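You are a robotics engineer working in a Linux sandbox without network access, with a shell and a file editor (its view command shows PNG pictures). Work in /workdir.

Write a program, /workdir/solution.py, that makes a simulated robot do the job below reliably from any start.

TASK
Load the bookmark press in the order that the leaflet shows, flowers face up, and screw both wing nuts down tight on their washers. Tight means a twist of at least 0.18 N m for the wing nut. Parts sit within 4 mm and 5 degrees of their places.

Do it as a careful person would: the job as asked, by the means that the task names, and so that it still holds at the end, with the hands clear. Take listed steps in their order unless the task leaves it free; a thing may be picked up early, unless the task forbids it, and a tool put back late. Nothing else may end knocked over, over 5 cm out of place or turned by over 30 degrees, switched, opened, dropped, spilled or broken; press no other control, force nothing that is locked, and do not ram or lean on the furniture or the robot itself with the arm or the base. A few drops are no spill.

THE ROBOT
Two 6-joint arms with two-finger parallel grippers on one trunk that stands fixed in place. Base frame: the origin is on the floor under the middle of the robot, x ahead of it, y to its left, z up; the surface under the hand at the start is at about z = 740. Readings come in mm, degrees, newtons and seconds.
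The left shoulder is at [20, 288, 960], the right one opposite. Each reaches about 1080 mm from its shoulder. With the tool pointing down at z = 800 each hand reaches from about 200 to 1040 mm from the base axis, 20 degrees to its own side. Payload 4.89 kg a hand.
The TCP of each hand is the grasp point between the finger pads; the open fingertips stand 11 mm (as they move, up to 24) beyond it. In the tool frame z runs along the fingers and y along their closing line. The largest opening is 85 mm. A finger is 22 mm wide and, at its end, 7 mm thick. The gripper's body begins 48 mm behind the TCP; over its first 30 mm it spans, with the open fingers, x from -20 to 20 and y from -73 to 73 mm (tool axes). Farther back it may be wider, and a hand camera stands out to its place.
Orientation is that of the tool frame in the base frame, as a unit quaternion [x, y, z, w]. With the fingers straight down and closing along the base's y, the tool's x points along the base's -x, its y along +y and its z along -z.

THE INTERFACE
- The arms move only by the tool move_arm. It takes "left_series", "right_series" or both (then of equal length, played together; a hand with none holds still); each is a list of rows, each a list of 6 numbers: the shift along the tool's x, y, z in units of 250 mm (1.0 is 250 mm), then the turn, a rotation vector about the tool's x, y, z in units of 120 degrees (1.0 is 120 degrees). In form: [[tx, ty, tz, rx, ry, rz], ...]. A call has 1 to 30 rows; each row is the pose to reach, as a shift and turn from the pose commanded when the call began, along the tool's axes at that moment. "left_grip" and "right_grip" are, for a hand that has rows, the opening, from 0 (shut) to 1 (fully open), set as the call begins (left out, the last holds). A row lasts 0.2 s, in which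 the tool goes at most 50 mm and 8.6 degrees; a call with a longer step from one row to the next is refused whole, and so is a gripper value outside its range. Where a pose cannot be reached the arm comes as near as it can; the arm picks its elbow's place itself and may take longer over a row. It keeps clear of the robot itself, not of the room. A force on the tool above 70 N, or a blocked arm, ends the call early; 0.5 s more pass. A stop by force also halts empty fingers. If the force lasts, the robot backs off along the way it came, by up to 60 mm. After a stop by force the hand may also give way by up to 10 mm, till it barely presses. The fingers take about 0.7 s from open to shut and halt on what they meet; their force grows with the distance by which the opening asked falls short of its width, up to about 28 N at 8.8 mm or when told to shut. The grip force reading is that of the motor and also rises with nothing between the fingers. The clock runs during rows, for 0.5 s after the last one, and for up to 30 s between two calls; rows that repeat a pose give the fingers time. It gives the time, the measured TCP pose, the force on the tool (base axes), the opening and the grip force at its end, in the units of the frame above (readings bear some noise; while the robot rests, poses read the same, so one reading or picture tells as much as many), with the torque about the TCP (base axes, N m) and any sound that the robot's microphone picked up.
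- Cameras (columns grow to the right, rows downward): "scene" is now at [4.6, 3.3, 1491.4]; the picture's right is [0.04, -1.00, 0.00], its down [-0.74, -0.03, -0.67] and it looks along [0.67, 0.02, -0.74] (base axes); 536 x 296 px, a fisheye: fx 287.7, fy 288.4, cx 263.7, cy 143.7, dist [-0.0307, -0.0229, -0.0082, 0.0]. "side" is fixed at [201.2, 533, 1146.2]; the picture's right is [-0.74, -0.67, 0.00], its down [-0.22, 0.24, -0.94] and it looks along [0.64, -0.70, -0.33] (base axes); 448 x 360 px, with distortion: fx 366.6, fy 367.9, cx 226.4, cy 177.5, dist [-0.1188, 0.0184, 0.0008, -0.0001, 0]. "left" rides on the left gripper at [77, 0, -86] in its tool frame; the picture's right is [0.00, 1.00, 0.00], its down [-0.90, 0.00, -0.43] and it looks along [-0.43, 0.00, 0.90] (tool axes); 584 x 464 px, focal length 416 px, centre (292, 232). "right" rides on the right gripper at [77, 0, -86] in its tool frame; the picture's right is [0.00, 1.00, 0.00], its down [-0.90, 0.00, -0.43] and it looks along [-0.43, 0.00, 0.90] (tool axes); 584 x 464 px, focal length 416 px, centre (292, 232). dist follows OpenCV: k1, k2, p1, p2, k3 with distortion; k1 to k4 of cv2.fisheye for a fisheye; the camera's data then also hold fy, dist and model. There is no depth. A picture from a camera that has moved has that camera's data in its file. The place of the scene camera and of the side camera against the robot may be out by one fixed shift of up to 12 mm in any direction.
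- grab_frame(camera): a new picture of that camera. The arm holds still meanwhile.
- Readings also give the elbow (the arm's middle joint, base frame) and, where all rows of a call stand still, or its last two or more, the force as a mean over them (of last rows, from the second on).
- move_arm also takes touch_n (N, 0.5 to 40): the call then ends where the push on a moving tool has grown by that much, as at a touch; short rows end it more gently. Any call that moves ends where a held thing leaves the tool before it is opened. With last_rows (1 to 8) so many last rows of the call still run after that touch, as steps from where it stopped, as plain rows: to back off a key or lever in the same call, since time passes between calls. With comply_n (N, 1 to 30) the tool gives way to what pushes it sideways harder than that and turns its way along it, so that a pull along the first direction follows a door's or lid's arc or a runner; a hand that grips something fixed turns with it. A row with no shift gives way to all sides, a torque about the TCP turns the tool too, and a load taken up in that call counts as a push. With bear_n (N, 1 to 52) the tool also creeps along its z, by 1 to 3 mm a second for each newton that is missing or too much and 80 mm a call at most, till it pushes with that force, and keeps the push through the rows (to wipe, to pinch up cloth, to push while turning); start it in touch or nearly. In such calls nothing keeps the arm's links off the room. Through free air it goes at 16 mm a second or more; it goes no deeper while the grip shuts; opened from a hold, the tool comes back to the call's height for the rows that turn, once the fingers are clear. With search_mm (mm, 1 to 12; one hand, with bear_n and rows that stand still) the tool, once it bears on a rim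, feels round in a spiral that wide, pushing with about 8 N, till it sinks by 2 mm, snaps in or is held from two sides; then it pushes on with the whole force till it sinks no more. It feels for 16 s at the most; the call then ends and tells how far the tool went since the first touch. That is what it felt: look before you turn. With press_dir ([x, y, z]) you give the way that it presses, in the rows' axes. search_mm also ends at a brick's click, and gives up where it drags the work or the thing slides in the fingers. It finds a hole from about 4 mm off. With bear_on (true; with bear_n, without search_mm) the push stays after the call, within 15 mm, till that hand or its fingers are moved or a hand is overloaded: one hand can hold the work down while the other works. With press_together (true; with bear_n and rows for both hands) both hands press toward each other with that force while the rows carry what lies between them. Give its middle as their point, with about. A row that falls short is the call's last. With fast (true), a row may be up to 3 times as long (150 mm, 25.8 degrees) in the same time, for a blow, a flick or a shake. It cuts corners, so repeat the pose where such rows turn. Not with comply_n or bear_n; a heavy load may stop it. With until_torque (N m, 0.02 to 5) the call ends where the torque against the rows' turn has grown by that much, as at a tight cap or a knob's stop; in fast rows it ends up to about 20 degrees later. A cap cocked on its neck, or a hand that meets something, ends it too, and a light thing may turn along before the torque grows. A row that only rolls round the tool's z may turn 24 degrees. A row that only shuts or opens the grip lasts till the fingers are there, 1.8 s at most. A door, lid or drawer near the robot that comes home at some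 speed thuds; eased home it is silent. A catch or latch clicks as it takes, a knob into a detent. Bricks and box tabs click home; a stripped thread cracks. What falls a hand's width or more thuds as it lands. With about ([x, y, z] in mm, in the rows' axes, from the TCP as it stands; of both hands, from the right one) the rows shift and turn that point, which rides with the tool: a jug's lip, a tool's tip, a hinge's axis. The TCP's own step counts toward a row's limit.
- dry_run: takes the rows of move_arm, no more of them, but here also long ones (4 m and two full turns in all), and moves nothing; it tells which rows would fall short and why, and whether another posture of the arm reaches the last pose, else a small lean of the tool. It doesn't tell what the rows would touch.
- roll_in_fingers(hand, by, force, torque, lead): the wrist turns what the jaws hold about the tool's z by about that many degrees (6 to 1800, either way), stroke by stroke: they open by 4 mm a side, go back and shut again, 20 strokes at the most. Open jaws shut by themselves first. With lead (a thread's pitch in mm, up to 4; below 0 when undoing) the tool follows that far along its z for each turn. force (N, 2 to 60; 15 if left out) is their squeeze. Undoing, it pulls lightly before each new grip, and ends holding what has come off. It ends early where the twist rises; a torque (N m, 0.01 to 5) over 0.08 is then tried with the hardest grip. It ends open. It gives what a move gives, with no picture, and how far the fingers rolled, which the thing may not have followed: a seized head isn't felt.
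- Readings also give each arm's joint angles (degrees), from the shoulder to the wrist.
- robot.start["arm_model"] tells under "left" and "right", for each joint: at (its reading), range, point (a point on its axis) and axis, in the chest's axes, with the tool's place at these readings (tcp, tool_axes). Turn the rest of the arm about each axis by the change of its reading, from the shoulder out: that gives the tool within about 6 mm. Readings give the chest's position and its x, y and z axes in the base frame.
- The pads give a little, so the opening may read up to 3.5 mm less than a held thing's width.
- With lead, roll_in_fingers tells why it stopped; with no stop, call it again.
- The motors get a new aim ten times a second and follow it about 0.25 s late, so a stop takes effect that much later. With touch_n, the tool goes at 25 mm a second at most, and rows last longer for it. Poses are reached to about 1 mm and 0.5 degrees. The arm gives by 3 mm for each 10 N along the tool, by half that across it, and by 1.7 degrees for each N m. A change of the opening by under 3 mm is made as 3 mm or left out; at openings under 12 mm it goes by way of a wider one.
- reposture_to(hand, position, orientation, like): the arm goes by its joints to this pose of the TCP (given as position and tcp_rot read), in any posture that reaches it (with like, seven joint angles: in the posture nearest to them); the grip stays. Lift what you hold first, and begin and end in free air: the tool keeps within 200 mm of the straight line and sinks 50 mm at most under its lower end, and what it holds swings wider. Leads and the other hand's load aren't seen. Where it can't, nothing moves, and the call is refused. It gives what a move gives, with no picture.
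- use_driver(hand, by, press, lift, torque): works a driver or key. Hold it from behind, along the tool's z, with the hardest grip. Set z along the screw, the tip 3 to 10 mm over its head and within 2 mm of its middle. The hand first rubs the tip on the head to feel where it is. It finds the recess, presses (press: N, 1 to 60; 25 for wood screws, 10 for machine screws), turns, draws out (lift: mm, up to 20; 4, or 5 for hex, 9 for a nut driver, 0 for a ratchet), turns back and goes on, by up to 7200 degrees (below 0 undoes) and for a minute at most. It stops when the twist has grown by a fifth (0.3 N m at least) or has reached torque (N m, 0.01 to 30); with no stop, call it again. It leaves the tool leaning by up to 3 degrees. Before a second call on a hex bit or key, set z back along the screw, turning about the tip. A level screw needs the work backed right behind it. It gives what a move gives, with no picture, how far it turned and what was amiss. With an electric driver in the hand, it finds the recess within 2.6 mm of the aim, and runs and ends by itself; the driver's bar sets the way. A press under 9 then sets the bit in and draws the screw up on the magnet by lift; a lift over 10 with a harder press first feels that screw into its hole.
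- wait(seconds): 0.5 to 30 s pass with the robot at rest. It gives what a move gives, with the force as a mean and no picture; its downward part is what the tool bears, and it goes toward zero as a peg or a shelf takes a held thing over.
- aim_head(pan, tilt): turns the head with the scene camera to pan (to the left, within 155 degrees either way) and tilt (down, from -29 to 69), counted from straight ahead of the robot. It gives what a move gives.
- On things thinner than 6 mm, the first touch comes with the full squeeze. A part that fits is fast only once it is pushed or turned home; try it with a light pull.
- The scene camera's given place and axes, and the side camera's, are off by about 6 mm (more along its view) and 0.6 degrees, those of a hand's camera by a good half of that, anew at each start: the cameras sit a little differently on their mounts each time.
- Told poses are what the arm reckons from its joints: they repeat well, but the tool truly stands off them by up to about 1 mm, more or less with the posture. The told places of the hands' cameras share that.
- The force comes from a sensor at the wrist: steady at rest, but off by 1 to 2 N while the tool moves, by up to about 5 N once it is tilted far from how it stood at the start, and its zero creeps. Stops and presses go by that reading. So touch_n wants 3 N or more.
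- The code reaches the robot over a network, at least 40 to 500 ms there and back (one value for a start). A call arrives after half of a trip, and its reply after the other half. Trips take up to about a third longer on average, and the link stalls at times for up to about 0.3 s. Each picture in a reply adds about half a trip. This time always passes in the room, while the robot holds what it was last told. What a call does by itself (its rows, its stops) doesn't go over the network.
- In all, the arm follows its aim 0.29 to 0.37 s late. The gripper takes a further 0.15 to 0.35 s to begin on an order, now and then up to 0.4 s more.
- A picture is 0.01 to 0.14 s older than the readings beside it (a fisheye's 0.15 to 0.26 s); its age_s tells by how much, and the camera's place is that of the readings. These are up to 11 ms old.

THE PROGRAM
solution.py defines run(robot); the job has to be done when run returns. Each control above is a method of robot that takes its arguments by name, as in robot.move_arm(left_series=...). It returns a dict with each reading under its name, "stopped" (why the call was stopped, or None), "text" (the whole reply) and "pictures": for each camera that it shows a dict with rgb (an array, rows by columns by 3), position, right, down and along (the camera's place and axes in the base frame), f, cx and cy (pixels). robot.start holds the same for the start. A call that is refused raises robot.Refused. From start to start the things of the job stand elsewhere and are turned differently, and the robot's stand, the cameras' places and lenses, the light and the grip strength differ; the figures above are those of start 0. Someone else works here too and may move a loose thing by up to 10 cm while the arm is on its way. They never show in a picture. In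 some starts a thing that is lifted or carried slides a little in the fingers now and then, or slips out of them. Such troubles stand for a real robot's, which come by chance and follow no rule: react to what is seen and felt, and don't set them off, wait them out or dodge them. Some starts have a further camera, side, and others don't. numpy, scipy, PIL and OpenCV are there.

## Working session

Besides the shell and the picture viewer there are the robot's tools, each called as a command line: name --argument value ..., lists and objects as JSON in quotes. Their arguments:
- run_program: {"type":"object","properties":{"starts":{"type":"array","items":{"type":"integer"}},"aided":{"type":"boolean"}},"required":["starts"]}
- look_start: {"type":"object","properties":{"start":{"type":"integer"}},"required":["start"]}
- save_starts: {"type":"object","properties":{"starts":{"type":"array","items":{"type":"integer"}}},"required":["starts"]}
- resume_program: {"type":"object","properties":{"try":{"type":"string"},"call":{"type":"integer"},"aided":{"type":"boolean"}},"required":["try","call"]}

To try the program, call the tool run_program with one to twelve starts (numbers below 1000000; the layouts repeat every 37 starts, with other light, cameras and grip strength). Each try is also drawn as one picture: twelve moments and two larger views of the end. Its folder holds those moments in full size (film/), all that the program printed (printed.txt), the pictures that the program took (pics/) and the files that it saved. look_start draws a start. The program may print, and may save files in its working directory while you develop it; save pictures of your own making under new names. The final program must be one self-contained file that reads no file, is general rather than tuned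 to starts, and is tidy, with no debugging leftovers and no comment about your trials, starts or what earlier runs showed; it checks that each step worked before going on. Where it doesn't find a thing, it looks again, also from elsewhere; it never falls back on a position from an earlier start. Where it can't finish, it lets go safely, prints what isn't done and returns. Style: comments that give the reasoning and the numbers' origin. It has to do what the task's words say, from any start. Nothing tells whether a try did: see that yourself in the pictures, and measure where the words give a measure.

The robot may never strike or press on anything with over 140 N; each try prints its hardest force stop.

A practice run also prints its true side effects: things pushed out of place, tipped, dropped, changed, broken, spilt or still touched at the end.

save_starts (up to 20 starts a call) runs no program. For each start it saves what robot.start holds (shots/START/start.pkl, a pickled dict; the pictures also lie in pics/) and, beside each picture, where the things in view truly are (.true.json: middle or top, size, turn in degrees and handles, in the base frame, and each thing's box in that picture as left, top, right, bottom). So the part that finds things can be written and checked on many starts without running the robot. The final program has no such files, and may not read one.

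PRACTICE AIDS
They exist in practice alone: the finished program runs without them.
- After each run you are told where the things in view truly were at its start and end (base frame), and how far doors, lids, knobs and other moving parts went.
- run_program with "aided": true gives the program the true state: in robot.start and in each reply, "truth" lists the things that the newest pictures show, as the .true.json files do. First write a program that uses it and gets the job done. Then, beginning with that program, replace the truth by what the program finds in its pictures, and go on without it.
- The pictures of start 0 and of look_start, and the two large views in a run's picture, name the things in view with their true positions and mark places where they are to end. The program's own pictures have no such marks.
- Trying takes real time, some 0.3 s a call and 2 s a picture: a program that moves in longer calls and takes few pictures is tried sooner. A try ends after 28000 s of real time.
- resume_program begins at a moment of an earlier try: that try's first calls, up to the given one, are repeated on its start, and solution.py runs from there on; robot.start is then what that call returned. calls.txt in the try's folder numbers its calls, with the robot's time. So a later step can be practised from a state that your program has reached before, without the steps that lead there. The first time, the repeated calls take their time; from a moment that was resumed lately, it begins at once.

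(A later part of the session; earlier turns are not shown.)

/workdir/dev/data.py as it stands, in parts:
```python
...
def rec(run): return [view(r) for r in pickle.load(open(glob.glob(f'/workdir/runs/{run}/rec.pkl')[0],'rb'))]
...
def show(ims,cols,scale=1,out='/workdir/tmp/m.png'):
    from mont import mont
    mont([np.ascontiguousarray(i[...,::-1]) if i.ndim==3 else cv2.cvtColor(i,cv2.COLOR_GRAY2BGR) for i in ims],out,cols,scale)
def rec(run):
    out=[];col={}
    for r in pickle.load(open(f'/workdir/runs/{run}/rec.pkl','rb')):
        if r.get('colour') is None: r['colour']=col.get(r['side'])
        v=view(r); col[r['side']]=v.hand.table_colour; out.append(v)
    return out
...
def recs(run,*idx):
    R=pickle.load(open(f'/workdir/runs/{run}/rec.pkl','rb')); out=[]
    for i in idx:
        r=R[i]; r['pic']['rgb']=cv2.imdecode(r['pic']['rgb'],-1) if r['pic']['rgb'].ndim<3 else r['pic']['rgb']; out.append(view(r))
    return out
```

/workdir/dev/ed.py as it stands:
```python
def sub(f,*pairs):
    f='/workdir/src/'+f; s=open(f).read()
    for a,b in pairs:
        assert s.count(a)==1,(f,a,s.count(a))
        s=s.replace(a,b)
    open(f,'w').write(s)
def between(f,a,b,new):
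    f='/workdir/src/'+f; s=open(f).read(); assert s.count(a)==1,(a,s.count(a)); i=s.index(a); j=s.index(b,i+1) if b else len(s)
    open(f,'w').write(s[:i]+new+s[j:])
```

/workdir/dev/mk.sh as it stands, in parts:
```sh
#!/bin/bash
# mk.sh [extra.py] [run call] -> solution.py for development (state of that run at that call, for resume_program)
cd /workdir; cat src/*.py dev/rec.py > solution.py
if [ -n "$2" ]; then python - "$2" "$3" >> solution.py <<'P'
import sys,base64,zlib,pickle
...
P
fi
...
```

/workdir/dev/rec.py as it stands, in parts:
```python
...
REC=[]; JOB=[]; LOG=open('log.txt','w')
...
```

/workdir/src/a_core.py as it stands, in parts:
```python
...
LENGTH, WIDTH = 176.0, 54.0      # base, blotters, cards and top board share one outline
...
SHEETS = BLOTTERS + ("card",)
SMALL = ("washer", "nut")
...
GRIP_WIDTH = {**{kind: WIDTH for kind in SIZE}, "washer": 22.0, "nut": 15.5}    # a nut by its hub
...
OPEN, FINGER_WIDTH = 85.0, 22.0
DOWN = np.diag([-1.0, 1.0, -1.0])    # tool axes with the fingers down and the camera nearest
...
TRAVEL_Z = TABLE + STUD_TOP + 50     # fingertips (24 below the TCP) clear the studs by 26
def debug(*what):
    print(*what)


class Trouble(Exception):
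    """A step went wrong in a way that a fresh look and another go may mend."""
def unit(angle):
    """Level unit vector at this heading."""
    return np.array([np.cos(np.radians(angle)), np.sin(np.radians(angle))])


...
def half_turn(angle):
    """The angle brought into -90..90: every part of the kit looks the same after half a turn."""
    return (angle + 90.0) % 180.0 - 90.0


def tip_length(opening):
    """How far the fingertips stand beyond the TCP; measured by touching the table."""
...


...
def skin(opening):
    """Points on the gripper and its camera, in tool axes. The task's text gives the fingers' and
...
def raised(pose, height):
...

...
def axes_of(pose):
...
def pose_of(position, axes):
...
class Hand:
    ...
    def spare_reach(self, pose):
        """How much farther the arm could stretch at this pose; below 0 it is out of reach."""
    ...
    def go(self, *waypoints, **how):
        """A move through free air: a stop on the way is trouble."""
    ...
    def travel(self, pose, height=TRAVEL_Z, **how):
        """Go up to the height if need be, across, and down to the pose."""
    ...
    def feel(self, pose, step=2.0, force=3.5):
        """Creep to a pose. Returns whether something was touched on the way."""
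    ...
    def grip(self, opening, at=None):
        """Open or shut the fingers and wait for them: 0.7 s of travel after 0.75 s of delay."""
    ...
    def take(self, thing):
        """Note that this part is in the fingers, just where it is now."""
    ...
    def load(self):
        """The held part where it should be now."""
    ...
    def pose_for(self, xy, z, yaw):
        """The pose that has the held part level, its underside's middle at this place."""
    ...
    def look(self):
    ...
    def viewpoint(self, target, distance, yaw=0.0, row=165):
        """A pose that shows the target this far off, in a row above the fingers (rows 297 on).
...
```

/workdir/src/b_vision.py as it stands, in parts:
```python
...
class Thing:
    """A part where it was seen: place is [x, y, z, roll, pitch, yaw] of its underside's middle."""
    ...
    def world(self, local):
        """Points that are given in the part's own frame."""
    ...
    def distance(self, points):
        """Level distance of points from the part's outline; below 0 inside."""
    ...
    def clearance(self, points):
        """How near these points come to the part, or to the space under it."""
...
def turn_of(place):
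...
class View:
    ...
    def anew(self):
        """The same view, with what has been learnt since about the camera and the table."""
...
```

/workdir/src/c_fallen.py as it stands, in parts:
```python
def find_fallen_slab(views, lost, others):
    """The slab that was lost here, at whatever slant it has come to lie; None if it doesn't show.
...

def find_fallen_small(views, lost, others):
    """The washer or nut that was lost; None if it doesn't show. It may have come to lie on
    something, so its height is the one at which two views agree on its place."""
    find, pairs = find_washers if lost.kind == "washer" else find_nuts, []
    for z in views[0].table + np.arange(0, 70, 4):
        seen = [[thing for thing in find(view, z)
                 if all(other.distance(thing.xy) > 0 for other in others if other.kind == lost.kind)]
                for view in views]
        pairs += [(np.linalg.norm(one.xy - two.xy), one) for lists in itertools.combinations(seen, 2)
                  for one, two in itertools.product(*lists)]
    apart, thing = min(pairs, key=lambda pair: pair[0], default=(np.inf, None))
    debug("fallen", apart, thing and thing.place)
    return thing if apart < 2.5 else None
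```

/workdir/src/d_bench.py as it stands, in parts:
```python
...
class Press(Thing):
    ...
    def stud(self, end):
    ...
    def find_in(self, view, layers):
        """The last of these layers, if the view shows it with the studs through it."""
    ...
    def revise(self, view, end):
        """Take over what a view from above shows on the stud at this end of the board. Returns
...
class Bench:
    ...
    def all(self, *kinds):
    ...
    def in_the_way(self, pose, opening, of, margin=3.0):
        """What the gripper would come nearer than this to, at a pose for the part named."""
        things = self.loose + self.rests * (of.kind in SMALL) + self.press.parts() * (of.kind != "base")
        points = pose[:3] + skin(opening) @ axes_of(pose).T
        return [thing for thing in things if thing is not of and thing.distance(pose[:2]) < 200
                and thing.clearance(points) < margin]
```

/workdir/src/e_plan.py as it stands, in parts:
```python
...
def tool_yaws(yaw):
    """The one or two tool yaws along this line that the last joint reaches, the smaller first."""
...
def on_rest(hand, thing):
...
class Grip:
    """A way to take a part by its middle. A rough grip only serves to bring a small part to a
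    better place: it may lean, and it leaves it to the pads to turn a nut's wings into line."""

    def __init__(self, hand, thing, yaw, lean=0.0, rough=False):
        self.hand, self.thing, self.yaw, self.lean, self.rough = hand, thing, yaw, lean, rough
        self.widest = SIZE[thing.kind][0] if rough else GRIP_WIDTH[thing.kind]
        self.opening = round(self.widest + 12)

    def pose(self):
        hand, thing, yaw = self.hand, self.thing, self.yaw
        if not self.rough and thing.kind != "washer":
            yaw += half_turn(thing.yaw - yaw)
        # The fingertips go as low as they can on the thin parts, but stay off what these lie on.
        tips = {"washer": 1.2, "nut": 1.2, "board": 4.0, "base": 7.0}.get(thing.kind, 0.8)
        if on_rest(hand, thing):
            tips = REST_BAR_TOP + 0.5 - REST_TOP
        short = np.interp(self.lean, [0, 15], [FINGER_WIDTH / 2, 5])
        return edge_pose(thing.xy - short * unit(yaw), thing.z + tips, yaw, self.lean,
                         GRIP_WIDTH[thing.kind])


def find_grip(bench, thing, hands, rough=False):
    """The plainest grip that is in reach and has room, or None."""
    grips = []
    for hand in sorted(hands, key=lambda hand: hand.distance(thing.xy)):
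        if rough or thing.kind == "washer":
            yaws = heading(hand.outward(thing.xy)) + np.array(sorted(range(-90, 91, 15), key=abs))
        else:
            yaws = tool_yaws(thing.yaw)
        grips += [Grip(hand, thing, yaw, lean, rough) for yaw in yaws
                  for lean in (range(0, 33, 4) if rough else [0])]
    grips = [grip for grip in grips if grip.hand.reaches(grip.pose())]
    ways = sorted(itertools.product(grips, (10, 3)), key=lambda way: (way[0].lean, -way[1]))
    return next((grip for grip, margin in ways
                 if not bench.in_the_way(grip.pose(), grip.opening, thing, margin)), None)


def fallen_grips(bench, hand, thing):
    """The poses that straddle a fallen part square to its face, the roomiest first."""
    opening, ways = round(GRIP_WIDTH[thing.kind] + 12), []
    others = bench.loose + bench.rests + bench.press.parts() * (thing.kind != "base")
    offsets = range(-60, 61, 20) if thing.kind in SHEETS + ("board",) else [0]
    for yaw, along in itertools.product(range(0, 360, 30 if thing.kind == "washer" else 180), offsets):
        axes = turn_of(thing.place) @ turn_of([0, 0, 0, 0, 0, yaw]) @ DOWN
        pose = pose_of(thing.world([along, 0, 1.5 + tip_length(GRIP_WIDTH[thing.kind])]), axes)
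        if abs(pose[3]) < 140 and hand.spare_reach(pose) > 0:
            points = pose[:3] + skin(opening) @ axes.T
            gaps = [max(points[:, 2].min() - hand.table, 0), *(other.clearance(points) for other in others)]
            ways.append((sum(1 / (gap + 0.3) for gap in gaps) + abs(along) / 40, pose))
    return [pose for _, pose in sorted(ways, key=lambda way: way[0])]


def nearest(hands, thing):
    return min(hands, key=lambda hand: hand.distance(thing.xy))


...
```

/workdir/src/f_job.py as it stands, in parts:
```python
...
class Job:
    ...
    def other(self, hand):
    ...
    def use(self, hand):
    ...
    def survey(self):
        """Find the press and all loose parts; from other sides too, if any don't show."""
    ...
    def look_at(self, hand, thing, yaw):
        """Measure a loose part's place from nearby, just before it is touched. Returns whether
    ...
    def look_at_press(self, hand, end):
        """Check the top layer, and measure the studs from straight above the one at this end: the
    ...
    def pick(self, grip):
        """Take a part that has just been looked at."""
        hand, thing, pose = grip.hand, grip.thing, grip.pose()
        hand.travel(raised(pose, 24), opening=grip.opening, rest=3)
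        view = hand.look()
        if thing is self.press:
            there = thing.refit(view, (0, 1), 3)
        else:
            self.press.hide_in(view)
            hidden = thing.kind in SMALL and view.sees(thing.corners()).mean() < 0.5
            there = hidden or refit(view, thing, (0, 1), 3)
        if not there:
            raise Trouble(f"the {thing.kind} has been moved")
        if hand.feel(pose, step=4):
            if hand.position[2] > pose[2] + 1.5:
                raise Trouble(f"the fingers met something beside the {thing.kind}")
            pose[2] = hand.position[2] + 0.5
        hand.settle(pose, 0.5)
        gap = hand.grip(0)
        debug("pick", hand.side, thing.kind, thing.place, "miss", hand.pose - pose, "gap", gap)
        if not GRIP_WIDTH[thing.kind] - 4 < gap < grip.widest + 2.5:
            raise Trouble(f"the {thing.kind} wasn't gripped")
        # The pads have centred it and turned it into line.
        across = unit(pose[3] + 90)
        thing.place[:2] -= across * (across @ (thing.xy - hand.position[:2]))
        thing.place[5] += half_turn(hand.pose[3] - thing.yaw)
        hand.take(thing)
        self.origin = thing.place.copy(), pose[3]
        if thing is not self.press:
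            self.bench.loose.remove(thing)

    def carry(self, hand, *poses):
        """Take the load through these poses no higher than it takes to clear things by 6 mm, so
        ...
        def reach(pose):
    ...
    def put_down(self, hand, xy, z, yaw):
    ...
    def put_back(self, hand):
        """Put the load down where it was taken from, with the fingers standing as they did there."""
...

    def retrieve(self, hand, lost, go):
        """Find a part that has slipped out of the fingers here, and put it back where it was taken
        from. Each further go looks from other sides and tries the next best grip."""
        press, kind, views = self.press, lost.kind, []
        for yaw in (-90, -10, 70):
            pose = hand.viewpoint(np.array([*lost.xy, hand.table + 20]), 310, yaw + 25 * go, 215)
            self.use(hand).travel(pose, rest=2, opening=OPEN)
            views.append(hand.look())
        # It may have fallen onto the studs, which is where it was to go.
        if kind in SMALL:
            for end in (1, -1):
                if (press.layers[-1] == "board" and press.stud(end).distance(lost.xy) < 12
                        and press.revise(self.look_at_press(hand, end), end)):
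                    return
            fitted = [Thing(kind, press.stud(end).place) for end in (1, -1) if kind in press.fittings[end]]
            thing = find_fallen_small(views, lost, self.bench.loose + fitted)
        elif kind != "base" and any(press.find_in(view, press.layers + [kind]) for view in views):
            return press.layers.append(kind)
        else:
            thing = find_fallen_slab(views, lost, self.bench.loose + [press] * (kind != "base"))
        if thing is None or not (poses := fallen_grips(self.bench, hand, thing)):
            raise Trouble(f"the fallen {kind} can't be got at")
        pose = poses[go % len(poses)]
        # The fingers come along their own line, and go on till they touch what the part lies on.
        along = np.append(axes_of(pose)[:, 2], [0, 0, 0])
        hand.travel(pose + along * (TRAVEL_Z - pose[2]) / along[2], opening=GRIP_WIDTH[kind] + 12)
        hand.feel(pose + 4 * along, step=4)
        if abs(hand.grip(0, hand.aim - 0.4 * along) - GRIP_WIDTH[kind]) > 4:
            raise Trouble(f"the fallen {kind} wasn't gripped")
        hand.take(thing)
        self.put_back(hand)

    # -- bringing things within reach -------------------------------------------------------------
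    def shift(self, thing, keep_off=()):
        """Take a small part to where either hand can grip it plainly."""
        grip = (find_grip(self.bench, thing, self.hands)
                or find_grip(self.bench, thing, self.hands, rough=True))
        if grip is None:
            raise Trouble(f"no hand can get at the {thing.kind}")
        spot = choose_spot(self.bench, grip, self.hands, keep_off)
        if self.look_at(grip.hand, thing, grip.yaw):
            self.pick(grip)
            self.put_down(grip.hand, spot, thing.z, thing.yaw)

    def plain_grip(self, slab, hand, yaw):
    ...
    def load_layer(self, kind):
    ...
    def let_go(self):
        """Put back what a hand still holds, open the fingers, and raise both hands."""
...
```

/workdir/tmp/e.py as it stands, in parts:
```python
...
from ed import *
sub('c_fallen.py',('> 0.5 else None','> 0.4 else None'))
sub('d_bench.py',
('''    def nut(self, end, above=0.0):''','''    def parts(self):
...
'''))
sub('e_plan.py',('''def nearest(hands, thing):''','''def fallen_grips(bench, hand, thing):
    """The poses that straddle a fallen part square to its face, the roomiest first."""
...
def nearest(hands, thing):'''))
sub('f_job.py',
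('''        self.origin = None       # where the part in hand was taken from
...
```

```bash
cd /workdir && grep "STEP" runs/021_start1/log.txt
```

```text
   >> STEP 0 look over the table
   >> STEP 50 read the leaflet
   >> STEP 53 bring the press within both hands' reach
   >> STEP 66 put on layer 1 (white)
   >> STEP 99 put on layer 2 (card)
   >> STEP 135 put on layer 3 (pink)
   >> STEP 162 put on layer 4 (card)
   >> STEP 190 put on layer 5 (blue)
   >> STEP 220 put on layer 6 (card)
   >> STEP 249 put on layer 7 (green)
   >> STEP 283 put on layer 8 (card)
   >> STEP 291 put on layer 8 (card)
   >> STEP 324 put on layer 9 (board)
   >> STEP 333 put on layer 9 (board)
   >> STEP 367 put on a washer
   >> STEP 394 put on a washer
   >> STEP 419 put on a wing nut
   >> STEP 456 tighten a wing nut
   >> STEP 611 put on a wing nut
   >> STEP 637 tighten a wing nut
   >> STEP 766 None
```

```bash
cd /workdir && dev/mk.sh tmp/t.py 021_start1 333
```

```text
(no output)
```

resume_program --try "021_start1" --call 333 --aided true

```text
start 1: the program ran to its end; ended at 1872 s after 686 calls; force stops 0; side effects: none; picture: runs/024_start1/film.png
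truly, at the start (base frame, mm): press base middle [801.0, -132.0, 781.0], turned -83.0 degrees; white blotter middle [898.0, 107.0, 751.0], turned -88.0 degrees; cover card middle [983.0, 109.0, 751.0], turned -90.0 degrees; pink blotter middle [694.0, -345.0, 751.0], turned -110.0 degrees; cover card middle [775.0, -372.0, 751.0], turned -108.0 degrees; blue blotter middle [855.0, -400.0, 751.0], turned -108.0 degrees; cover card middle [935.0, -428.0, 751.0], turned -110.0 degrees; green blotter middle [728.0, 103.0, 751.0], turned -90.0 degrees; cover card middle [813.0, 105.0, 751.0], turned -88.0 degrees; top board middle [946.0, -121.0, 747.0], turned -92.0 degrees; thick washer middle [710.0, -214.0, 743.0], turned -152.0 degrees; thick washer middle [732.0, -85.0, 743.0], turned -167.0 degrees; wing nut middle [653.0, 6.0, 749.0], turned 75.0 degrees; wing nut middle [653.0, -50.0, 749.0], turned -109.0 degrees; batten rest middle [819.0, -388.0, 744.0], turned -109.0 degrees; viola seed tin middle [758.0, -600.0, 748.0], turned -82.0 degrees
truly, at the end (base frame, mm): press base middle [786.0, -106.0, 781.0], turned -91.0 degrees; white blotter middle [786.0, -105.0, 758.0], turned -91.0 degrees; cover card middle [786.0, -105.0, 786.0], turned -90.0 degrees; pink blotter middle [787.0, -106.0, 766.0], turned -91.0 degrees; cover card middle [787.0, -106.0, 762.0], turned -91.0 degrees; blue blotter middle [785.0, -106.0, 774.0], turned -90.0 degrees; cover card middle [786.0, -106.0, 778.0], turned -90.0 degrees; green blotter middle [786.0, -106.0, 782.0], turned -90.0 degrees; cover card middle [785.0, -106.0, 770.0], turned -91.0 degrees; top board middle [786.0, -106.0, 795.0], turned -90.0 degrees; thick washer middle [785.0, -179.0, 804.0],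 turned -143.0 degrees; thick washer middle [786.0, -33.0, 805.0], turned -161.0 degrees; wing nut middle [785.0, -179.0, 817.0], turned -175.0 degrees; wing nut middle [746.0, -138.0, 749.0], turned -84.0 degrees; viola seed tin middle [758.0, -600.0, 748.0], turned -82.0 degrees; batten rest middle [819.0, -388.0, 744.0], turned -109.0 degrees
DROP board [ 786.07 -180.77  829.3     0.16   -0.32  -89.92]
While trying to put on layer 9 (board): the load left the tool (test)
DROP washer [ 738.05 -200.58  810.3     0.02    0.11   17.72]
While trying to put on a washer: the load left the tool (test)
DROP washer [ 786.58 -177.6   827.2     0.      0.     17.83]
While trying to put on a washer: the load left the tool (test)
DROP nut [ 730.45 -124.16  809.3    -0.11    0.05   93.56]
While trying to put on a wing nut: the load left the tool (test)
While trying to look over the table: the fallen nut wasn't gripped
While trying to look over the table: the fallen nut wasn't gripped
While trying to look over the table: the fallen nut wasn't gripped
While trying to look over the table: the fallen nut can't be got at
DROP nut [ 785.8  -177.75  827.3     0.05   -0.1   109.95]
While trying to put on a wing nut: the load left the tool (test)
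While trying to put on a wing nut: no hand can get at the nut
While trying to put on a wing nut: no hand can get at the nut
While trying to put on a wing nut: no hand can get at the nut
While trying to put on a wing nut: no hand can get at the nut
While trying to put on a wing nut: no hand can get at the nut
While trying to put on a wing nut: no hand can get at the nut
While trying to put on a wing nut: no hand can get at the nut
Not done: put on a wing nut, tighten it
end board {1: ['washer', 'nut', 'tight'], -1: ['washer']}
```

```bash
cd /workdir; grep -n "DROP\|fallen\|STEP\|stock\|on stud\|seated\|twist\|stroke" runs/024_start1/log.txt | cut -c1-230 | grep -v "stroke 0.0" | head -90
```

```text
1:   >> STEP 0 put on layer 9 (board)
45:   >> DROP board [ 786.07 -180.77  829.3     0.16   -0.32  -89.92]
48:   >> STEP 19 look over the table
67:   >> fallen [ 786.71 -132.87  816.88    3.68  -12.14  -89.47] [0.54]
132:   >> stock [ 786.4  -104.55  740.3     0.      0.    -89.79] card [('board', 906, -116), ('washer', 709, -212), ('washer', 731, -85), ('nut', 653, -49), ('nut', 653, 6)]
133:   >> STEP 60 put on layer 9 (board)
203:   >> STEP 88 put on a washer
213:   >> on stud [-0.23 -0.21 -0.2 ] 0.0
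242:   >> DROP washer [ 738.05 -200.58  810.3     0.02    0.11   17.72]
245:   >> STEP 104 look over the table
264:   >> fallen 1.4725732550305382 [ 741.78 -197.64  740.      0.      0.      0.  ]
317:   >> stock [ 786.85 -104.98  740.3     0.      0.    -89.99] board [('washer', 709, -212), ('washer', 731, -84), ('nut', 653, -49), ('nut', 653, 6)]
318:   >> STEP 139 put on a washer
328:   >> on stud [-0.22 -0.21 -0.2 ] 0.0
366:   >> DROP washer [ 786.58 -177.6   827.2     0.      0.     17.83]
369:   >> STEP 159 look over the table
396:   >> on stud [-1.02 -0.99 -0.96] 0.0
433:   >> stock [ 786.33 -104.72  740.3     0.      0.    -89.8 ] board [('washer', 731, -85), ('nut', 653, -49), ('nut', 653, 6)]
434:   >> STEP 188 put on a washer
444:   >> on stud [-0.22 -0.2  -0.19] 0.0
496:   >> STEP 213 put on a wing nut
505:   >> on stud [-1.03 -0.99 -0.97] 0.0
544:   >> DROP nut [ 730.45 -124.16  809.3    -0.11    0.05   93.56]
547:   >> STEP 234 look over the table
566:   >> fallen 1.3904658743964986 [ 746.64 -137.4   740.      0.      0.    -83.89]
573:   >> STEP 246 look over the table
590:   >> fallen 1.3362279388939726 [ 746.37 -137.17  740.      0.      0.    -84.08]
597:   >> STEP 257 look over the table
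614:   >> fallen 0.9722122602254595 [ 745.45 -137.5   740.      0.      0.    -83.14]
621:   >> STEP 268 look over the table
638:   >> fallen 144.44781237243234 [ 741.04 -154.06  776.      0.      0.    -83.81]
639:   >> STEP 276 look over the table
676:   >> stock [ 786.31 -104.15  740.3     0.      0.    -89.94] board [('nut', 653, 6)]
713:   >> stock [ 785.81 -104.14  740.3     0.      0.    -90.03] board [('nut', 745, -137), ('nut', 653, 6)]
714:   >> STEP 312 put on a wing nut
723:   >> on stud [-1.04 -1.   -0.98] 0.0
769:   >> DROP nut [ 785.8  -177.75  827.3     0.05   -0.1   109.95]
772:   >> STEP 336 look over the table
803:   >> on stud [-1.04 -1.   -0.94] 1.0
840:   >> stock [ 786.77 -104.64  740.3     0.      0.    -90.13] board []
877:   >> stock [ 786.07 -104.59  740.3     0.      0.    -90.12] board [('nut', 746, -137)]
878:   >> STEP 383 tighten a wing nut
887:   >> on stud [-1.07 -1.01 -0.79] 1.0
1021:   >> twist -20.97877962085367 0.39
1022:   >> stroke 0.39 14.8 [ 786.   -178.3   833.5   -20.98    0.11   -0.02] [-1.9  0.6  0.6] [-0.07 -0.1   0.38]
1027:   >> seated -1.0
1036:   >> STEP 451 put on a wing nut
1037:   >> STEP 451 look over the table
1074:   >> stock [ 786.76 -105.23  740.3     0.      0.    -90.66] board []
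1111:   >> stock [ 785.57 -104.89  740.3     0.      0.    -90.34] board [('nut', 745, -137)]
1112:   >> STEP 487 put on a wing nut
1113:   >> STEP 487 look over the table
1150:   >> stock [ 786.8  -105.37  740.3     0.      0.    -90.65] board []
1187:   >> stock [ 785.37 -104.42  740.3     0.      0.    -90.33] board [('nut', 745, -137)]
1188:   >> STEP 523 put on a wing nut
1189:   >> STEP 523 look over the table
1226:   >> stock [ 787.03 -105.1   740.3     0.      0.    -90.65] board []
1263:   >> stock [ 785.66 -104.63  740.3     0.      0.    -90.37] board [('nut', 745, -137)]
1264:   >> STEP 559 put on a wing nut
1265:   >> STEP 559 look over the table
1302:   >> stock [ 787.02 -104.87  740.3     0.      0.    -90.57] board [('nut', 746, -137)]
1303:   >> STEP 577 put on a wing nut
1304:   >> STEP 577 look over the table
1341:   >> stock [ 786.64 -104.51  740.3     0.      0.    -90.55] board []
1378:   >> stock [ 785.63 -104.75  740.3     0.      0.    -90.4 ] board [('nut', 745, -138)]
1379:   >> STEP 613 put on a wing nut
1380:   >> STEP 613 look over the table
1417:   >> stock [ 787.07 -105.32  740.3     0.      0.    -90.64] board []
1454:   >> stock [ 785.68 -104.56  740.3     0.      0.    -90.33] board [('nut', 746, -137)]
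1455:   >> STEP 649 put on a wing nut
1456:   >> STEP 649 look over the table
1493:   >> stock [ 786.8  -104.97  740.3     0.      0.    -90.71] board []
1530:   >> stock [ 785.62 -104.84  740.3     0.      0.    -90.4 ] board [('nut', 745, -137)]
1531:   >> STEP 685 put on a wing nut
```

View /workdir/runs/024_start1/film.png

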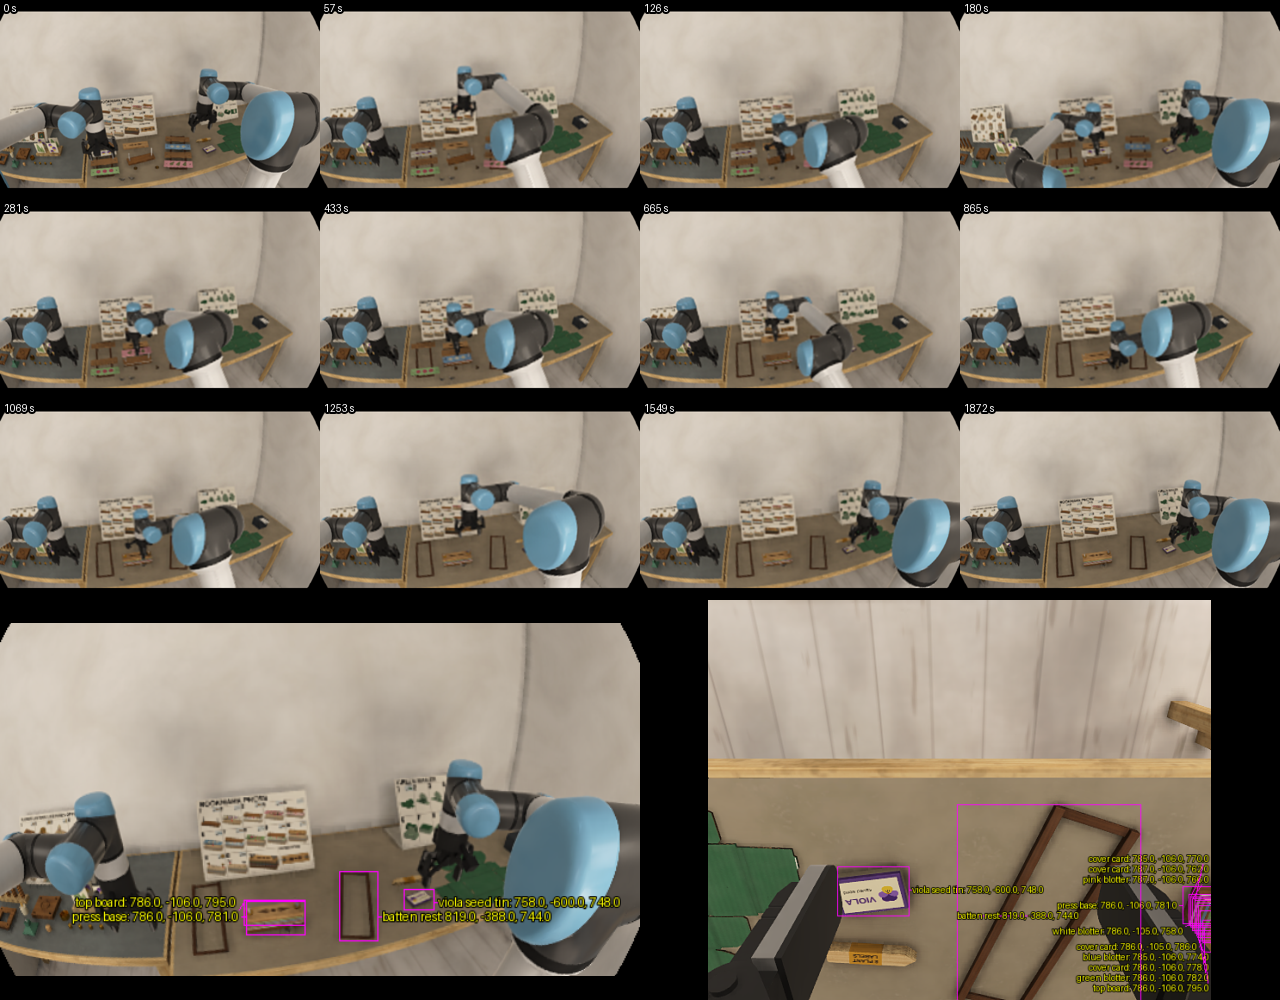

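```bash
cd /workdir && python - <<'P'
import sys; sys.path.insert(0,'dev')
from ed import *
between('c_fallen.py','def find_fallen_small(',None,'''def find_fallen_small(views, kind, others):
    """The washer or nut that was lost; None if it doesn't show. It lies on the table or on one of
    the other things: at that height at which two views agree on its place."""
    find, pairs = find_washers if kind == "washer" else find_nuts, []
    alike = [other for other in others if other.kind == kind]
    for z in {views[0].table} | {round(other.top) for other in others if other.kind not in SMALL}:
        seen = [[thing for thing in find(view, z)
                 if all(other.distance(thing.xy) > 0 for other in alike)] for view in views]
        pairs += [(np.linalg.norm(one.xy - two.xy), one)
                  for lists in itertools.combinations(seen, 2)
                  for one, two in itertools.product(*lists)]
    apart, thing = min(pairs, key=lambda pair: pair[0], default=(np.inf, None))
    debug("fallen", apart, thing and thing.place)
    return thing if apart < 2.5 else None
''')
sub('e_plan.py',('''    better place: it may lean, and it leaves it to the pads to turn a nut's wings into line."""

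    def __init__(self, hand, thing, yaw, lean=0.0, rough=False):
        self.hand, self.thing, self.yaw, self.lean, self.rough = hand, thing, yaw, lean, rough
''','''    better place: it may lean or stand off the middle, and takes a nut however its wings lie."""

    def __init__(self, hand, thing, yaw, rough=False, lean=0.0, off=0.0):
        self.hand, self.thing, self.yaw = hand, thing, yaw
        self.rough, self.lean, self.off = rough, lean, off
'''),
('''[FINGER_WIDTH / 2, 5])
''','''[FINGER_WIDTH / 2, 5]) + self.off
'''),
('''        if on_rest(hand, thing):
''','''        if thing.kind in SHEETS and on_rest(hand, thing):
'''),
('''        grips += [Grip(hand, thing, yaw, lean, rough) for yaw in yaws
                  for lean in (range(0, 33, 4) if rough else [0])]
''','''        # Leaning gains reach. Off the middle, the pads still cover a part that touches the press.
        stands = [(lean, 0) for lean in range(0, 33, 4)] + [(0, 7), (0, -7)] if rough else [(0, 0)]
        grips += [Grip(hand, thing, yaw, rough, *stand) for yaw in yaws for stand in stands]
'''),
('''key=lambda way: (way[0].lean, -way[1]))''','''key=lambda way: (abs(way[0].off), way[0].lean, -way[1]))'''))
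between('e_plan.py','def fallen_grips(','def nearest(','''def fallen_grips(bench, hand, slab):
    """The poses that straddle a fallen slab square to its face, the roomiest first."""
    others, ways = bench.loose + bench.rests + bench.press.parts() * (slab.kind != "base"), []
    for yaw, along in itertools.product((0, 180), [0] if slab.kind == "base" else range(-60, 61, 20)):
        axes = turn_of(slab.place) @ turn_of([0, 0, 0, 0, 0, yaw]) @ DOWN
        pose = pose_of(slab.world([along, 0, 1.5 + tip_length(WIDTH)]), axes)
        if abs(pose[3]) < 140 and hand.spare_reach(pose) > 0:
            points = pose[:3] + skin(WIDTH + 12) @ axes.T
            gaps = [max(points[:, 2].min() - hand.table, 0)]
            gaps += [other.clearance(points) for other in others]
            ways.append((sum(1 / (gap + 0.3) for gap in gaps) + abs(along) / 40, pose))
    return [pose for _, pose in sorted(ways, key=lambda way: way[0])]


''')
sub('d_bench.py',('''        return [thing for thing in things if thing is not of and thing.distance(pose[:2]) < 200
                and thing.clearance(points) < margin]''','''        return [thing for thing in things if thing is not of and thing.top > of.z + 1
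                and thing.distance(pose[:2]) < 200 and thing.clearance(points) < margin]'''))
between('f_job.py','    def retrieve(','    # -- bringing things','''    def retrieve(self, hand, lost, go):
        """Find a part that has slipped out of the fingers here, and lay it out anew. Each further
        go looks from other sides."""
        views = []
        for yaw in (-90, -10, 70):
            pose = hand.viewpoint(np.array([*lost.xy, hand.table + 20]), 310, yaw + 25 * go, 215)
            self.use(hand).travel(pose, rest=2, opening=OPEN)
            views.append(hand.look())
        if lost.kind in SMALL:
            self.retrieve_small(hand, lost, views)
        else:
            self.retrieve_slab(hand, lost, views, go)

    def retrieve_small(self, hand, lost, views):
        bench, press = self.bench, self.press
        # It may have fallen onto a stud, which is where it was to go.
        for end in (1, -1):
            if (press.layers[-1] == "board" and press.stud(end).distance(lost.xy) < 12
                    and press.revise(self.look_at_press(hand, end), end)):
                return
        fitted = [Thing(lost.kind, press.stud(end).place)
                  for end, parts in press.fittings.items() if lost.kind in parts]
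        thing = find_fallen_small(views, lost.kind, bench.loose + bench.rests + [press] + fitted)
        if thing is None:
            raise Trouble(f"the fallen {lost.kind} doesn't show")
        bench.loose.append(thing)
        try:
            self.shift(thing, just_seen=True)
        finally:
            bench.loose = [other for other in bench.loose if other is not thing]

    def retrieve_slab(self, hand, lost, views, go):
        press, kind = self.press, lost.kind
        # It may have fallen onto the studs, which is where it was to go.
        if kind != "base" and any(press.find_in(view, press.layers + [kind]) for view in views):
            press.layers.append(kind)
            return
        slab = find_fallen_slab(views, lost, self.bench.loose + [press] * (kind != "base"))
        if slab is None or not (poses := fallen_grips(self.bench, hand, slab)):
            raise Trouble(f"the fallen {kind} can't be got at")
        pose = poses[go % len(poses)]
        # The fingers come along their own line, and go on till they touch what the slab lies on.
        along = np.append(axes_of(pose)[:, 2], [0, 0, 0])
        hand.travel(pose + along * (TRAVEL_Z - pose[2]) / along[2], opening=WIDTH + 12)
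        hand.feel(pose + 4 * along, step=4)
        if abs(hand.grip(0, hand.aim - 0.4 * along) - WIDTH) > 4:
            raise Trouble(f"the fallen {kind} wasn't gripped")
        hand.take(slab)
        self.put_back(hand)

''')
sub('f_job.py',('def shift(self, thing, keep_off=()):','def shift(self, thing, keep_off=(), just_seen=False):'),
('''        if self.look_at(grip.hand, thing, grip.yaw):
            self.pick(grip)
            self.put_down(grip.hand, spot, thing.z, thing.yaw)
''','''        if just_seen or self.look_at(grip.hand, thing, grip.yaw):
            self.pick(grip)
            self.put_down(grip.hand, spot, grip.hand.table, thing.yaw)
'''),
('''        hand.travel(raised(pose, 24), opening=grip.opening, rest=3)
        view = hand.look()
''','''        self.use(hand).travel(raised(pose, 24), opening=grip.opening, rest=3)
        view = hand.look()
'''),
('''        # The pads have centred it and turned it into line.
''','''        # The pads have centred it, and turned it into line unless they hold a nut's wing tips.
'''),
('''        thing.place[5] += half_turn(hand.pose[3] - thing.yaw)
''','''        if gap < GRIP_WIDTH[thing.kind] + 5:
            thing.place[5] += half_turn(hand.pose[3] - thing.yaw)
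'''))
P
grep -n "Grip(" src/*.py
cat > tmp/t.py <<'P'
def _run(robot):
    job=Job(robot); press=job.press
    job.load_layer('board'); debug('board on')
    side=unit(half_turn(press.yaw+90))
    for kind,off,along,wings,z in (('nut',-38,-30,0,0),('nut',38,20,0,0),('nut',-45,10,45,0),('washer',-40,-20,0,0),('nut',0,-30,60,61.2),('washer',5,30,0,61.2)):
        t=min(job.bench.all(kind),key=lambda t:t.xy[1]); g=find_grip(job.bench,t,job.hands); hand=g.hand
        try:
            job.look_at(hand,t,g.yaw); 
            if kind=='nut' and not z and wings==0:
                g=Grip(hand,t,float(min(tool_yaws(t.yaw+90),key=abs)),True,0,0)
            job.pick(g)
            xy=press.xy+off*side+along*unit(half_turn(press.yaw))
            if kind=='nut' and not z and wings: want=half_turn(press.yaw+wings)
            yaw=hand.load().yaw+(0 if z or kind=='washer' or wings==0 else half_turn(press.yaw+wings-hand.load().yaw))
            if kind=='washer' or (not z and wings==0): yaw=hand.load().yaw-hand.aim[3]
            xy=xy+(np.sign(off)*2*side if not z else 0)
            pose=hand.pose_for(xy,hand.table+z+(4 if z or wings==0 else 35),yaw)
            job.carry(hand,pose); hand.feel(pose,step=4); lost=hand.load(); hand.grip(hand.gap+8); hand.held=None
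            hand.go(raised(hand.aim,TRAVEL_Z-hand.aim[2]),step=15)
            print(kind,'dropped',lost.place); job.retrieve(hand,lost,0)
            print('   ->',[(x['centre'],x.get('yaw')) for x in REC[-1]['truth'] if kind in x['name']],[x.place[[0,1,5]] for x in job.bench.all(kind)])
        except Trouble as e:
            print('trouble',e); job.let_go(); job.searches=[]
            if not job.bench.all(kind): job.survey()
P
dev/mk.sh tmp/t.py 021_start1 333
```

```text
src/e_plan.py:61:        grips += [Grip(hand, thing, yaw, rough, *stand) for yaw in yaws for stand in stands]
src/f_job.py:316:        grip = Grip(hand, slab, min(tool_yaws(slab.yaw), key=lambda other: abs(other - yaw)))
```

resume_program --try "021_start1" --call 333 --aided true

```text
start 1: the program ran to its end; ended at 922 s after 182 calls; force stops 0; side effects: none; picture: runs/025_start1/film.png
truly, at the start (base frame, mm): press base middle [801.0, -132.0, 781.0], turned -83.0 degrees; white blotter middle [898.0, 107.0, 751.0], turned -88.0 degrees; cover card middle [983.0, 109.0, 751.0], turned -90.0 degrees; pink blotter middle [694.0, -345.0, 751.0], turned -110.0 degrees; cover card middle [775.0, -372.0, 751.0], turned -108.0 degrees; blue blotter middle [855.0, -400.0, 751.0], turned -108.0 degrees; cover card middle [935.0, -428.0, 751.0], turned -110.0 degrees; green blotter middle [728.0, 103.0, 751.0], turned -90.0 degrees; cover card middle [813.0, 105.0, 751.0], turned -88.0 degrees; top board middle [946.0, -121.0, 747.0], turned -92.0 degrees; thick washer middle [710.0, -214.0, 743.0], turned -152.0 degrees; thick washer middle [732.0, -85.0, 743.0], turned -167.0 degrees; wing nut middle [653.0, 6.0, 749.0], turned 75.0 degrees; wing nut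 middle [653.0, -50.0, 749.0], turned -109.0 degrees; batten rest middle [819.0, -388.0, 744.0], turned -109.0 degrees; viola seed tin middle [758.0, -600.0, 748.0], turned -82.0 degrees
truly, at the end (base frame, mm): 
nut dropped [746.22 -75.12 751.9   -0.    -0.19  90.34]
trouble the fallen nut doesn't show
nut dropped [ 803.44 -108.05  801.2    -0.03   -0.12   89.69]
   -> [([804.0, -108.0, 810.0], 90.0), ([749.0, -75.0, 752.0], -93.0)] [array([ 696.1 , -113.33,  -90.4 ])]
nut dropped [ 739.59 -114.21  775.1    -0.12    0.06  135.33]
trouble no hand can get at the nut
washer dropped [ 747.14 -123.7   752.1     0.02    0.19    0.46]
trouble no hand can get at the washer
Traceback (most recent call last):
  File "solution.py", line 1948, in run
    try: _run(Logged(robot))
         ~~~~^^^^^^^^^^^^^^^
  File "solution.py", line 1960, in _run
    t=min(job.bench.all(kind),key=lambda t:t.xy[1]); g=find_grip(job.bench,t,job.hands); hand=g.hand
                                                                                              ^^^^^^
AttributeError: 'NoneType' object has no attribute 'hand'
end board {1: [], -1: []}
```

```bash
cd /workdir; grep -n "fallen\|pick \|view \|NOTE" runs/025_start1/log.txt | cut -c1-200 | head -70; cd dev; python - <<'P'
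from data import *
R=pickle.load(open('/workdir/runs/025_start1/rec.pkl','rb'))
idx=[i for i,r in enumerate(R) if r['name']=='retrieve']
print(idx)
vs=recs('025_start1',*idx)
for v in vs[::3]: print([(x['name'][-6:],x['centre'],x.get('yaw'),x.get('size')) for x in v.truth if 'nut' in x['name'] or 'wash' in x['name']])
show([v.rgb[90:330,150:450] for v in vs],3,1.4)
P
```

```text
4:   >> view 0
13:   >> view 1
17:   >> view 2
33:   >> pick right board [ 905.61 -118.77  740.      0.      0.    -91.43] miss [ 0.29 -0.53 -0.2   0.3  -0.16  0.  ] gap 54.0
57:   >> view 3
68:   >> view 4
82:   >> view 5
83:#34 travel<pick move_arm {'right_series': '20 rows to [45.4, 0.5, 81.5, 0.1, 0.1, 89.9]', 'right_grip': 0.58}
86:   >> view 6
88:#36 feel<pick move_arm {'right_series': '8 rows to [-0.1, 0.0, 24.0, 0.0, 0.1, -0.1]', 'touch_n': 3.5}
90:#37 settle<pick move_arm {'right_series': '4 rows to [-0.0, 0.0, -0.1, 0.0, 0.1, -0.1]'}
92:#38 grip<pick move_arm {'right_series': '6 rows to [0.0, 0.0, 0.0, 0.0, 0.0, 0.0]', 'right_grip': 0.0}
94:   >> pick right nut [652.87 -49.15 740.     0.     0.    70.77] miss [-0.17 -0.15 -0.15 -0.22  0.23 -0.04] gap 36.7
104:   t=669.5 p=[746.1 -75.2 777.1   0.1   0.2   0.2] F=[-0.1, 0.5, -1.2] T=[-0.07, -0.02, 0.01] gap=36.7 NOTE ["stopped in row 16 (right hand): the force on the tool changed by as much as was asked;
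112:   >> view 7
116:   >> view 8
120:   >> view 9
121:   >> fallen inf None
127:   >> view 10
128:#55 travel<pick move_arm {'left_series': '20 rows to [45.2, 0.7, 81.2, -0.1, 0.0, 90.3]', 'left_grip': 0.58}
131:   >> view 11
133:#57 feel<pick move_arm {'left_series': '9 rows to [0.1, 0.2, 24.0, -0.1, 0.0, -0.0]', 'touch_n': 3.5}
135:#58 settle<pick move_arm {'left_series': '4 rows to [0.1, 0.1, 0.1, -0.1, 0.0, -0.0]'}
137:#59 settle<pick move_arm {'left_series': '4 rows to [0.3, 0.5, 0.3, -0.3, 0.0, -0.0]'}
139:#60 settle<pick move_arm {'left_series': '4 rows to [-0.7, -0.2, -0.6, 0.2, -0.0, -0.0]'}
141:#61 grip<pick move_arm {'left_series': '6 rows to [0.0, 0.0, 0.0, 0.0, 0.0, 0.0]', 'left_grip': 0.0}
143:   >> pick left nut [652.86   6.17 740.3    0.     0.    75.67] miss [ 0.34  0.23  0.65 -0.04  0.03  0.23] gap 36.7
165:   t=722.0 p=[ 803.7 -108.1  827.2   -0.3    0.     0.3] F=[-0.2, -0.1, 1.5] T=[-0.02, 0.0, 0.01] gap=36.7 NOTE ["stopped in row 5 (left hand): the force on the tool changed by as much as was aske
173:   >> view 12
177:   >> view 13
181:   >> view 14
182:   >> fallen 0.509862246255061 [ 803.64 -108.2   801.      0.      0.    -90.27]
188:   >> view 15
199:   >> pick right nut [ 803.64 -108.2   801.      0.      0.    -90.27] miss [-0.14  0.2  -0.65 -0.14 -0.4   0.08] gap 15.7
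213:   >> view 16
214:#96 travel<pick move_arm {'right_series': '10 rows to [44.7, -0.1, 81.8, 0.1, -0.0, -0.4]', 'right_grip': 0.33}
217:   >> view 17
219:#98 feel<pick move_arm {'right_series': '8 rows to [0.0, 0.1, 24.0, -0.1, 0.0, 0.0]', 'touch_n': 3.5}
221:#99 settle<pick move_arm {'right_series': '4 rows to [-0.0, 0.0, 0.1, -0.1, 0.0, 0.0]'}
223:#100 grip<pick move_arm {'right_series': '6 rows to [0.0, 0.0, 0.0, 0.0, 0.0, 0.0]', 'right_grip': 0.0}
225:   >> pick right nut [ 696.06 -112.93  740.      0.      0.     90.01] miss [ 0.44  0.33 -0.55  0.15  0.24  0.08] gap 15.7
265:   >> view 18
269:   >> view 19
273:   >> view 20
274:   >> fallen 1.316947017711286 [ 740.37 -113.58  740.      0.      0.    -45.75]
280:   >> view 21
284:   >> view 22
288:   >> view 23
292:   >> view 24
298:   >> view 25
302:   >> view 26
306:   >> view 27
310:   >> view 28
317:   >> view 29
321:   >> view 30
325:   >> view 31
329:   >> view 32
335:   >> view 33
339:   >> view 34
343:   >> view 35
347:   >> view 36
352:   >> view 37
353:#163 travel<pick move_arm {'right_series': '10 rows to [44.4, 0.5, 81.9, 0.1, -0.0, 0.1]', 'right_grip': 0.4}
356:   >> view 38
358:#165 feel<pick move_arm {'right_series': '9 rows to [0.1, -0.0, 24.1, -0.1, 0.0, -0.1]', 'touch_n': 3.5}
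360:#166 settle<pick move_arm {'right_series': '4 rows to [0.1, 0.0, 0.0, -0.1, 0.0, -0.1]'}
362:#167 grip<pick move_arm {'right_series': '6 rows to [0.0, 0.0, 0.0, 0.0, 0.0, 0.0]', 'right_grip': 0.0}
364:   >> pick right washer [ 710.04 -213.2   740.      0.      0.      0.  ] miss [ 0.36  0.1   0.3   0.23  0.15 -0.21] gap 21.6
378:   t=906.3 p=[ 747.6 -123.7  777.7    0.5   -0.1   -0.2] F=[-0.2, 1.1, 0.0] T=[-0.15, -0.06, 0.03] gap=21.6 NOTE ["stopped in row 17 (right hand): the force on the tool changed by as much as was a
386:   >> view 39
[7, 8, 9, 12, 13, 14, 18, 19, 20, 39, 40, 41]
[('washer', [710.0, -214.0, 743.0], -152.0, [22.0, 22.0, 6.0]), ('washer', [731.0, -86.0, 743.0], -167.0, [22.0, 22.0, 6.0]), ('ng nut', [653.0, 6.0, 749.0], 75.0, [37.0, 16.0, 18.0]), ('ng nut', [749.0, -75.0, 752.0], -93.0, [37.0, 16.0, 18.0])]
[('washer', [710.0, -214.0, 743.0], -152.0, [22.0, 22.0, 6.0]), ('washer', [731.0, -86.0, 743.0], -167.0, [22.0, 22.0, 6.0]), ('ng nut', [804.0, -108.0, 810.0], 90.0, [37.0, 16.0, 18.0]), ('ng nut', [749.0, -75.0, 752.0], -93.0, [37.0, 16.0, 18.0])]
[('washer', [710.0, -214.0, 743.0], -152.0, [22.0, 22.0, 6.0]), ('washer', [731.0, -86.0, 743.0], -167.0, [22.0, 22.0, 6.0]), ('ng nut', [740.0, -114.0, 749.0], 134.0, [37.0, 16.0, 18.0]), ('ng nut', [749.0, -75.0, 752.0], -93.0, [37.0, 16.0, 18.0])]
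[]
```

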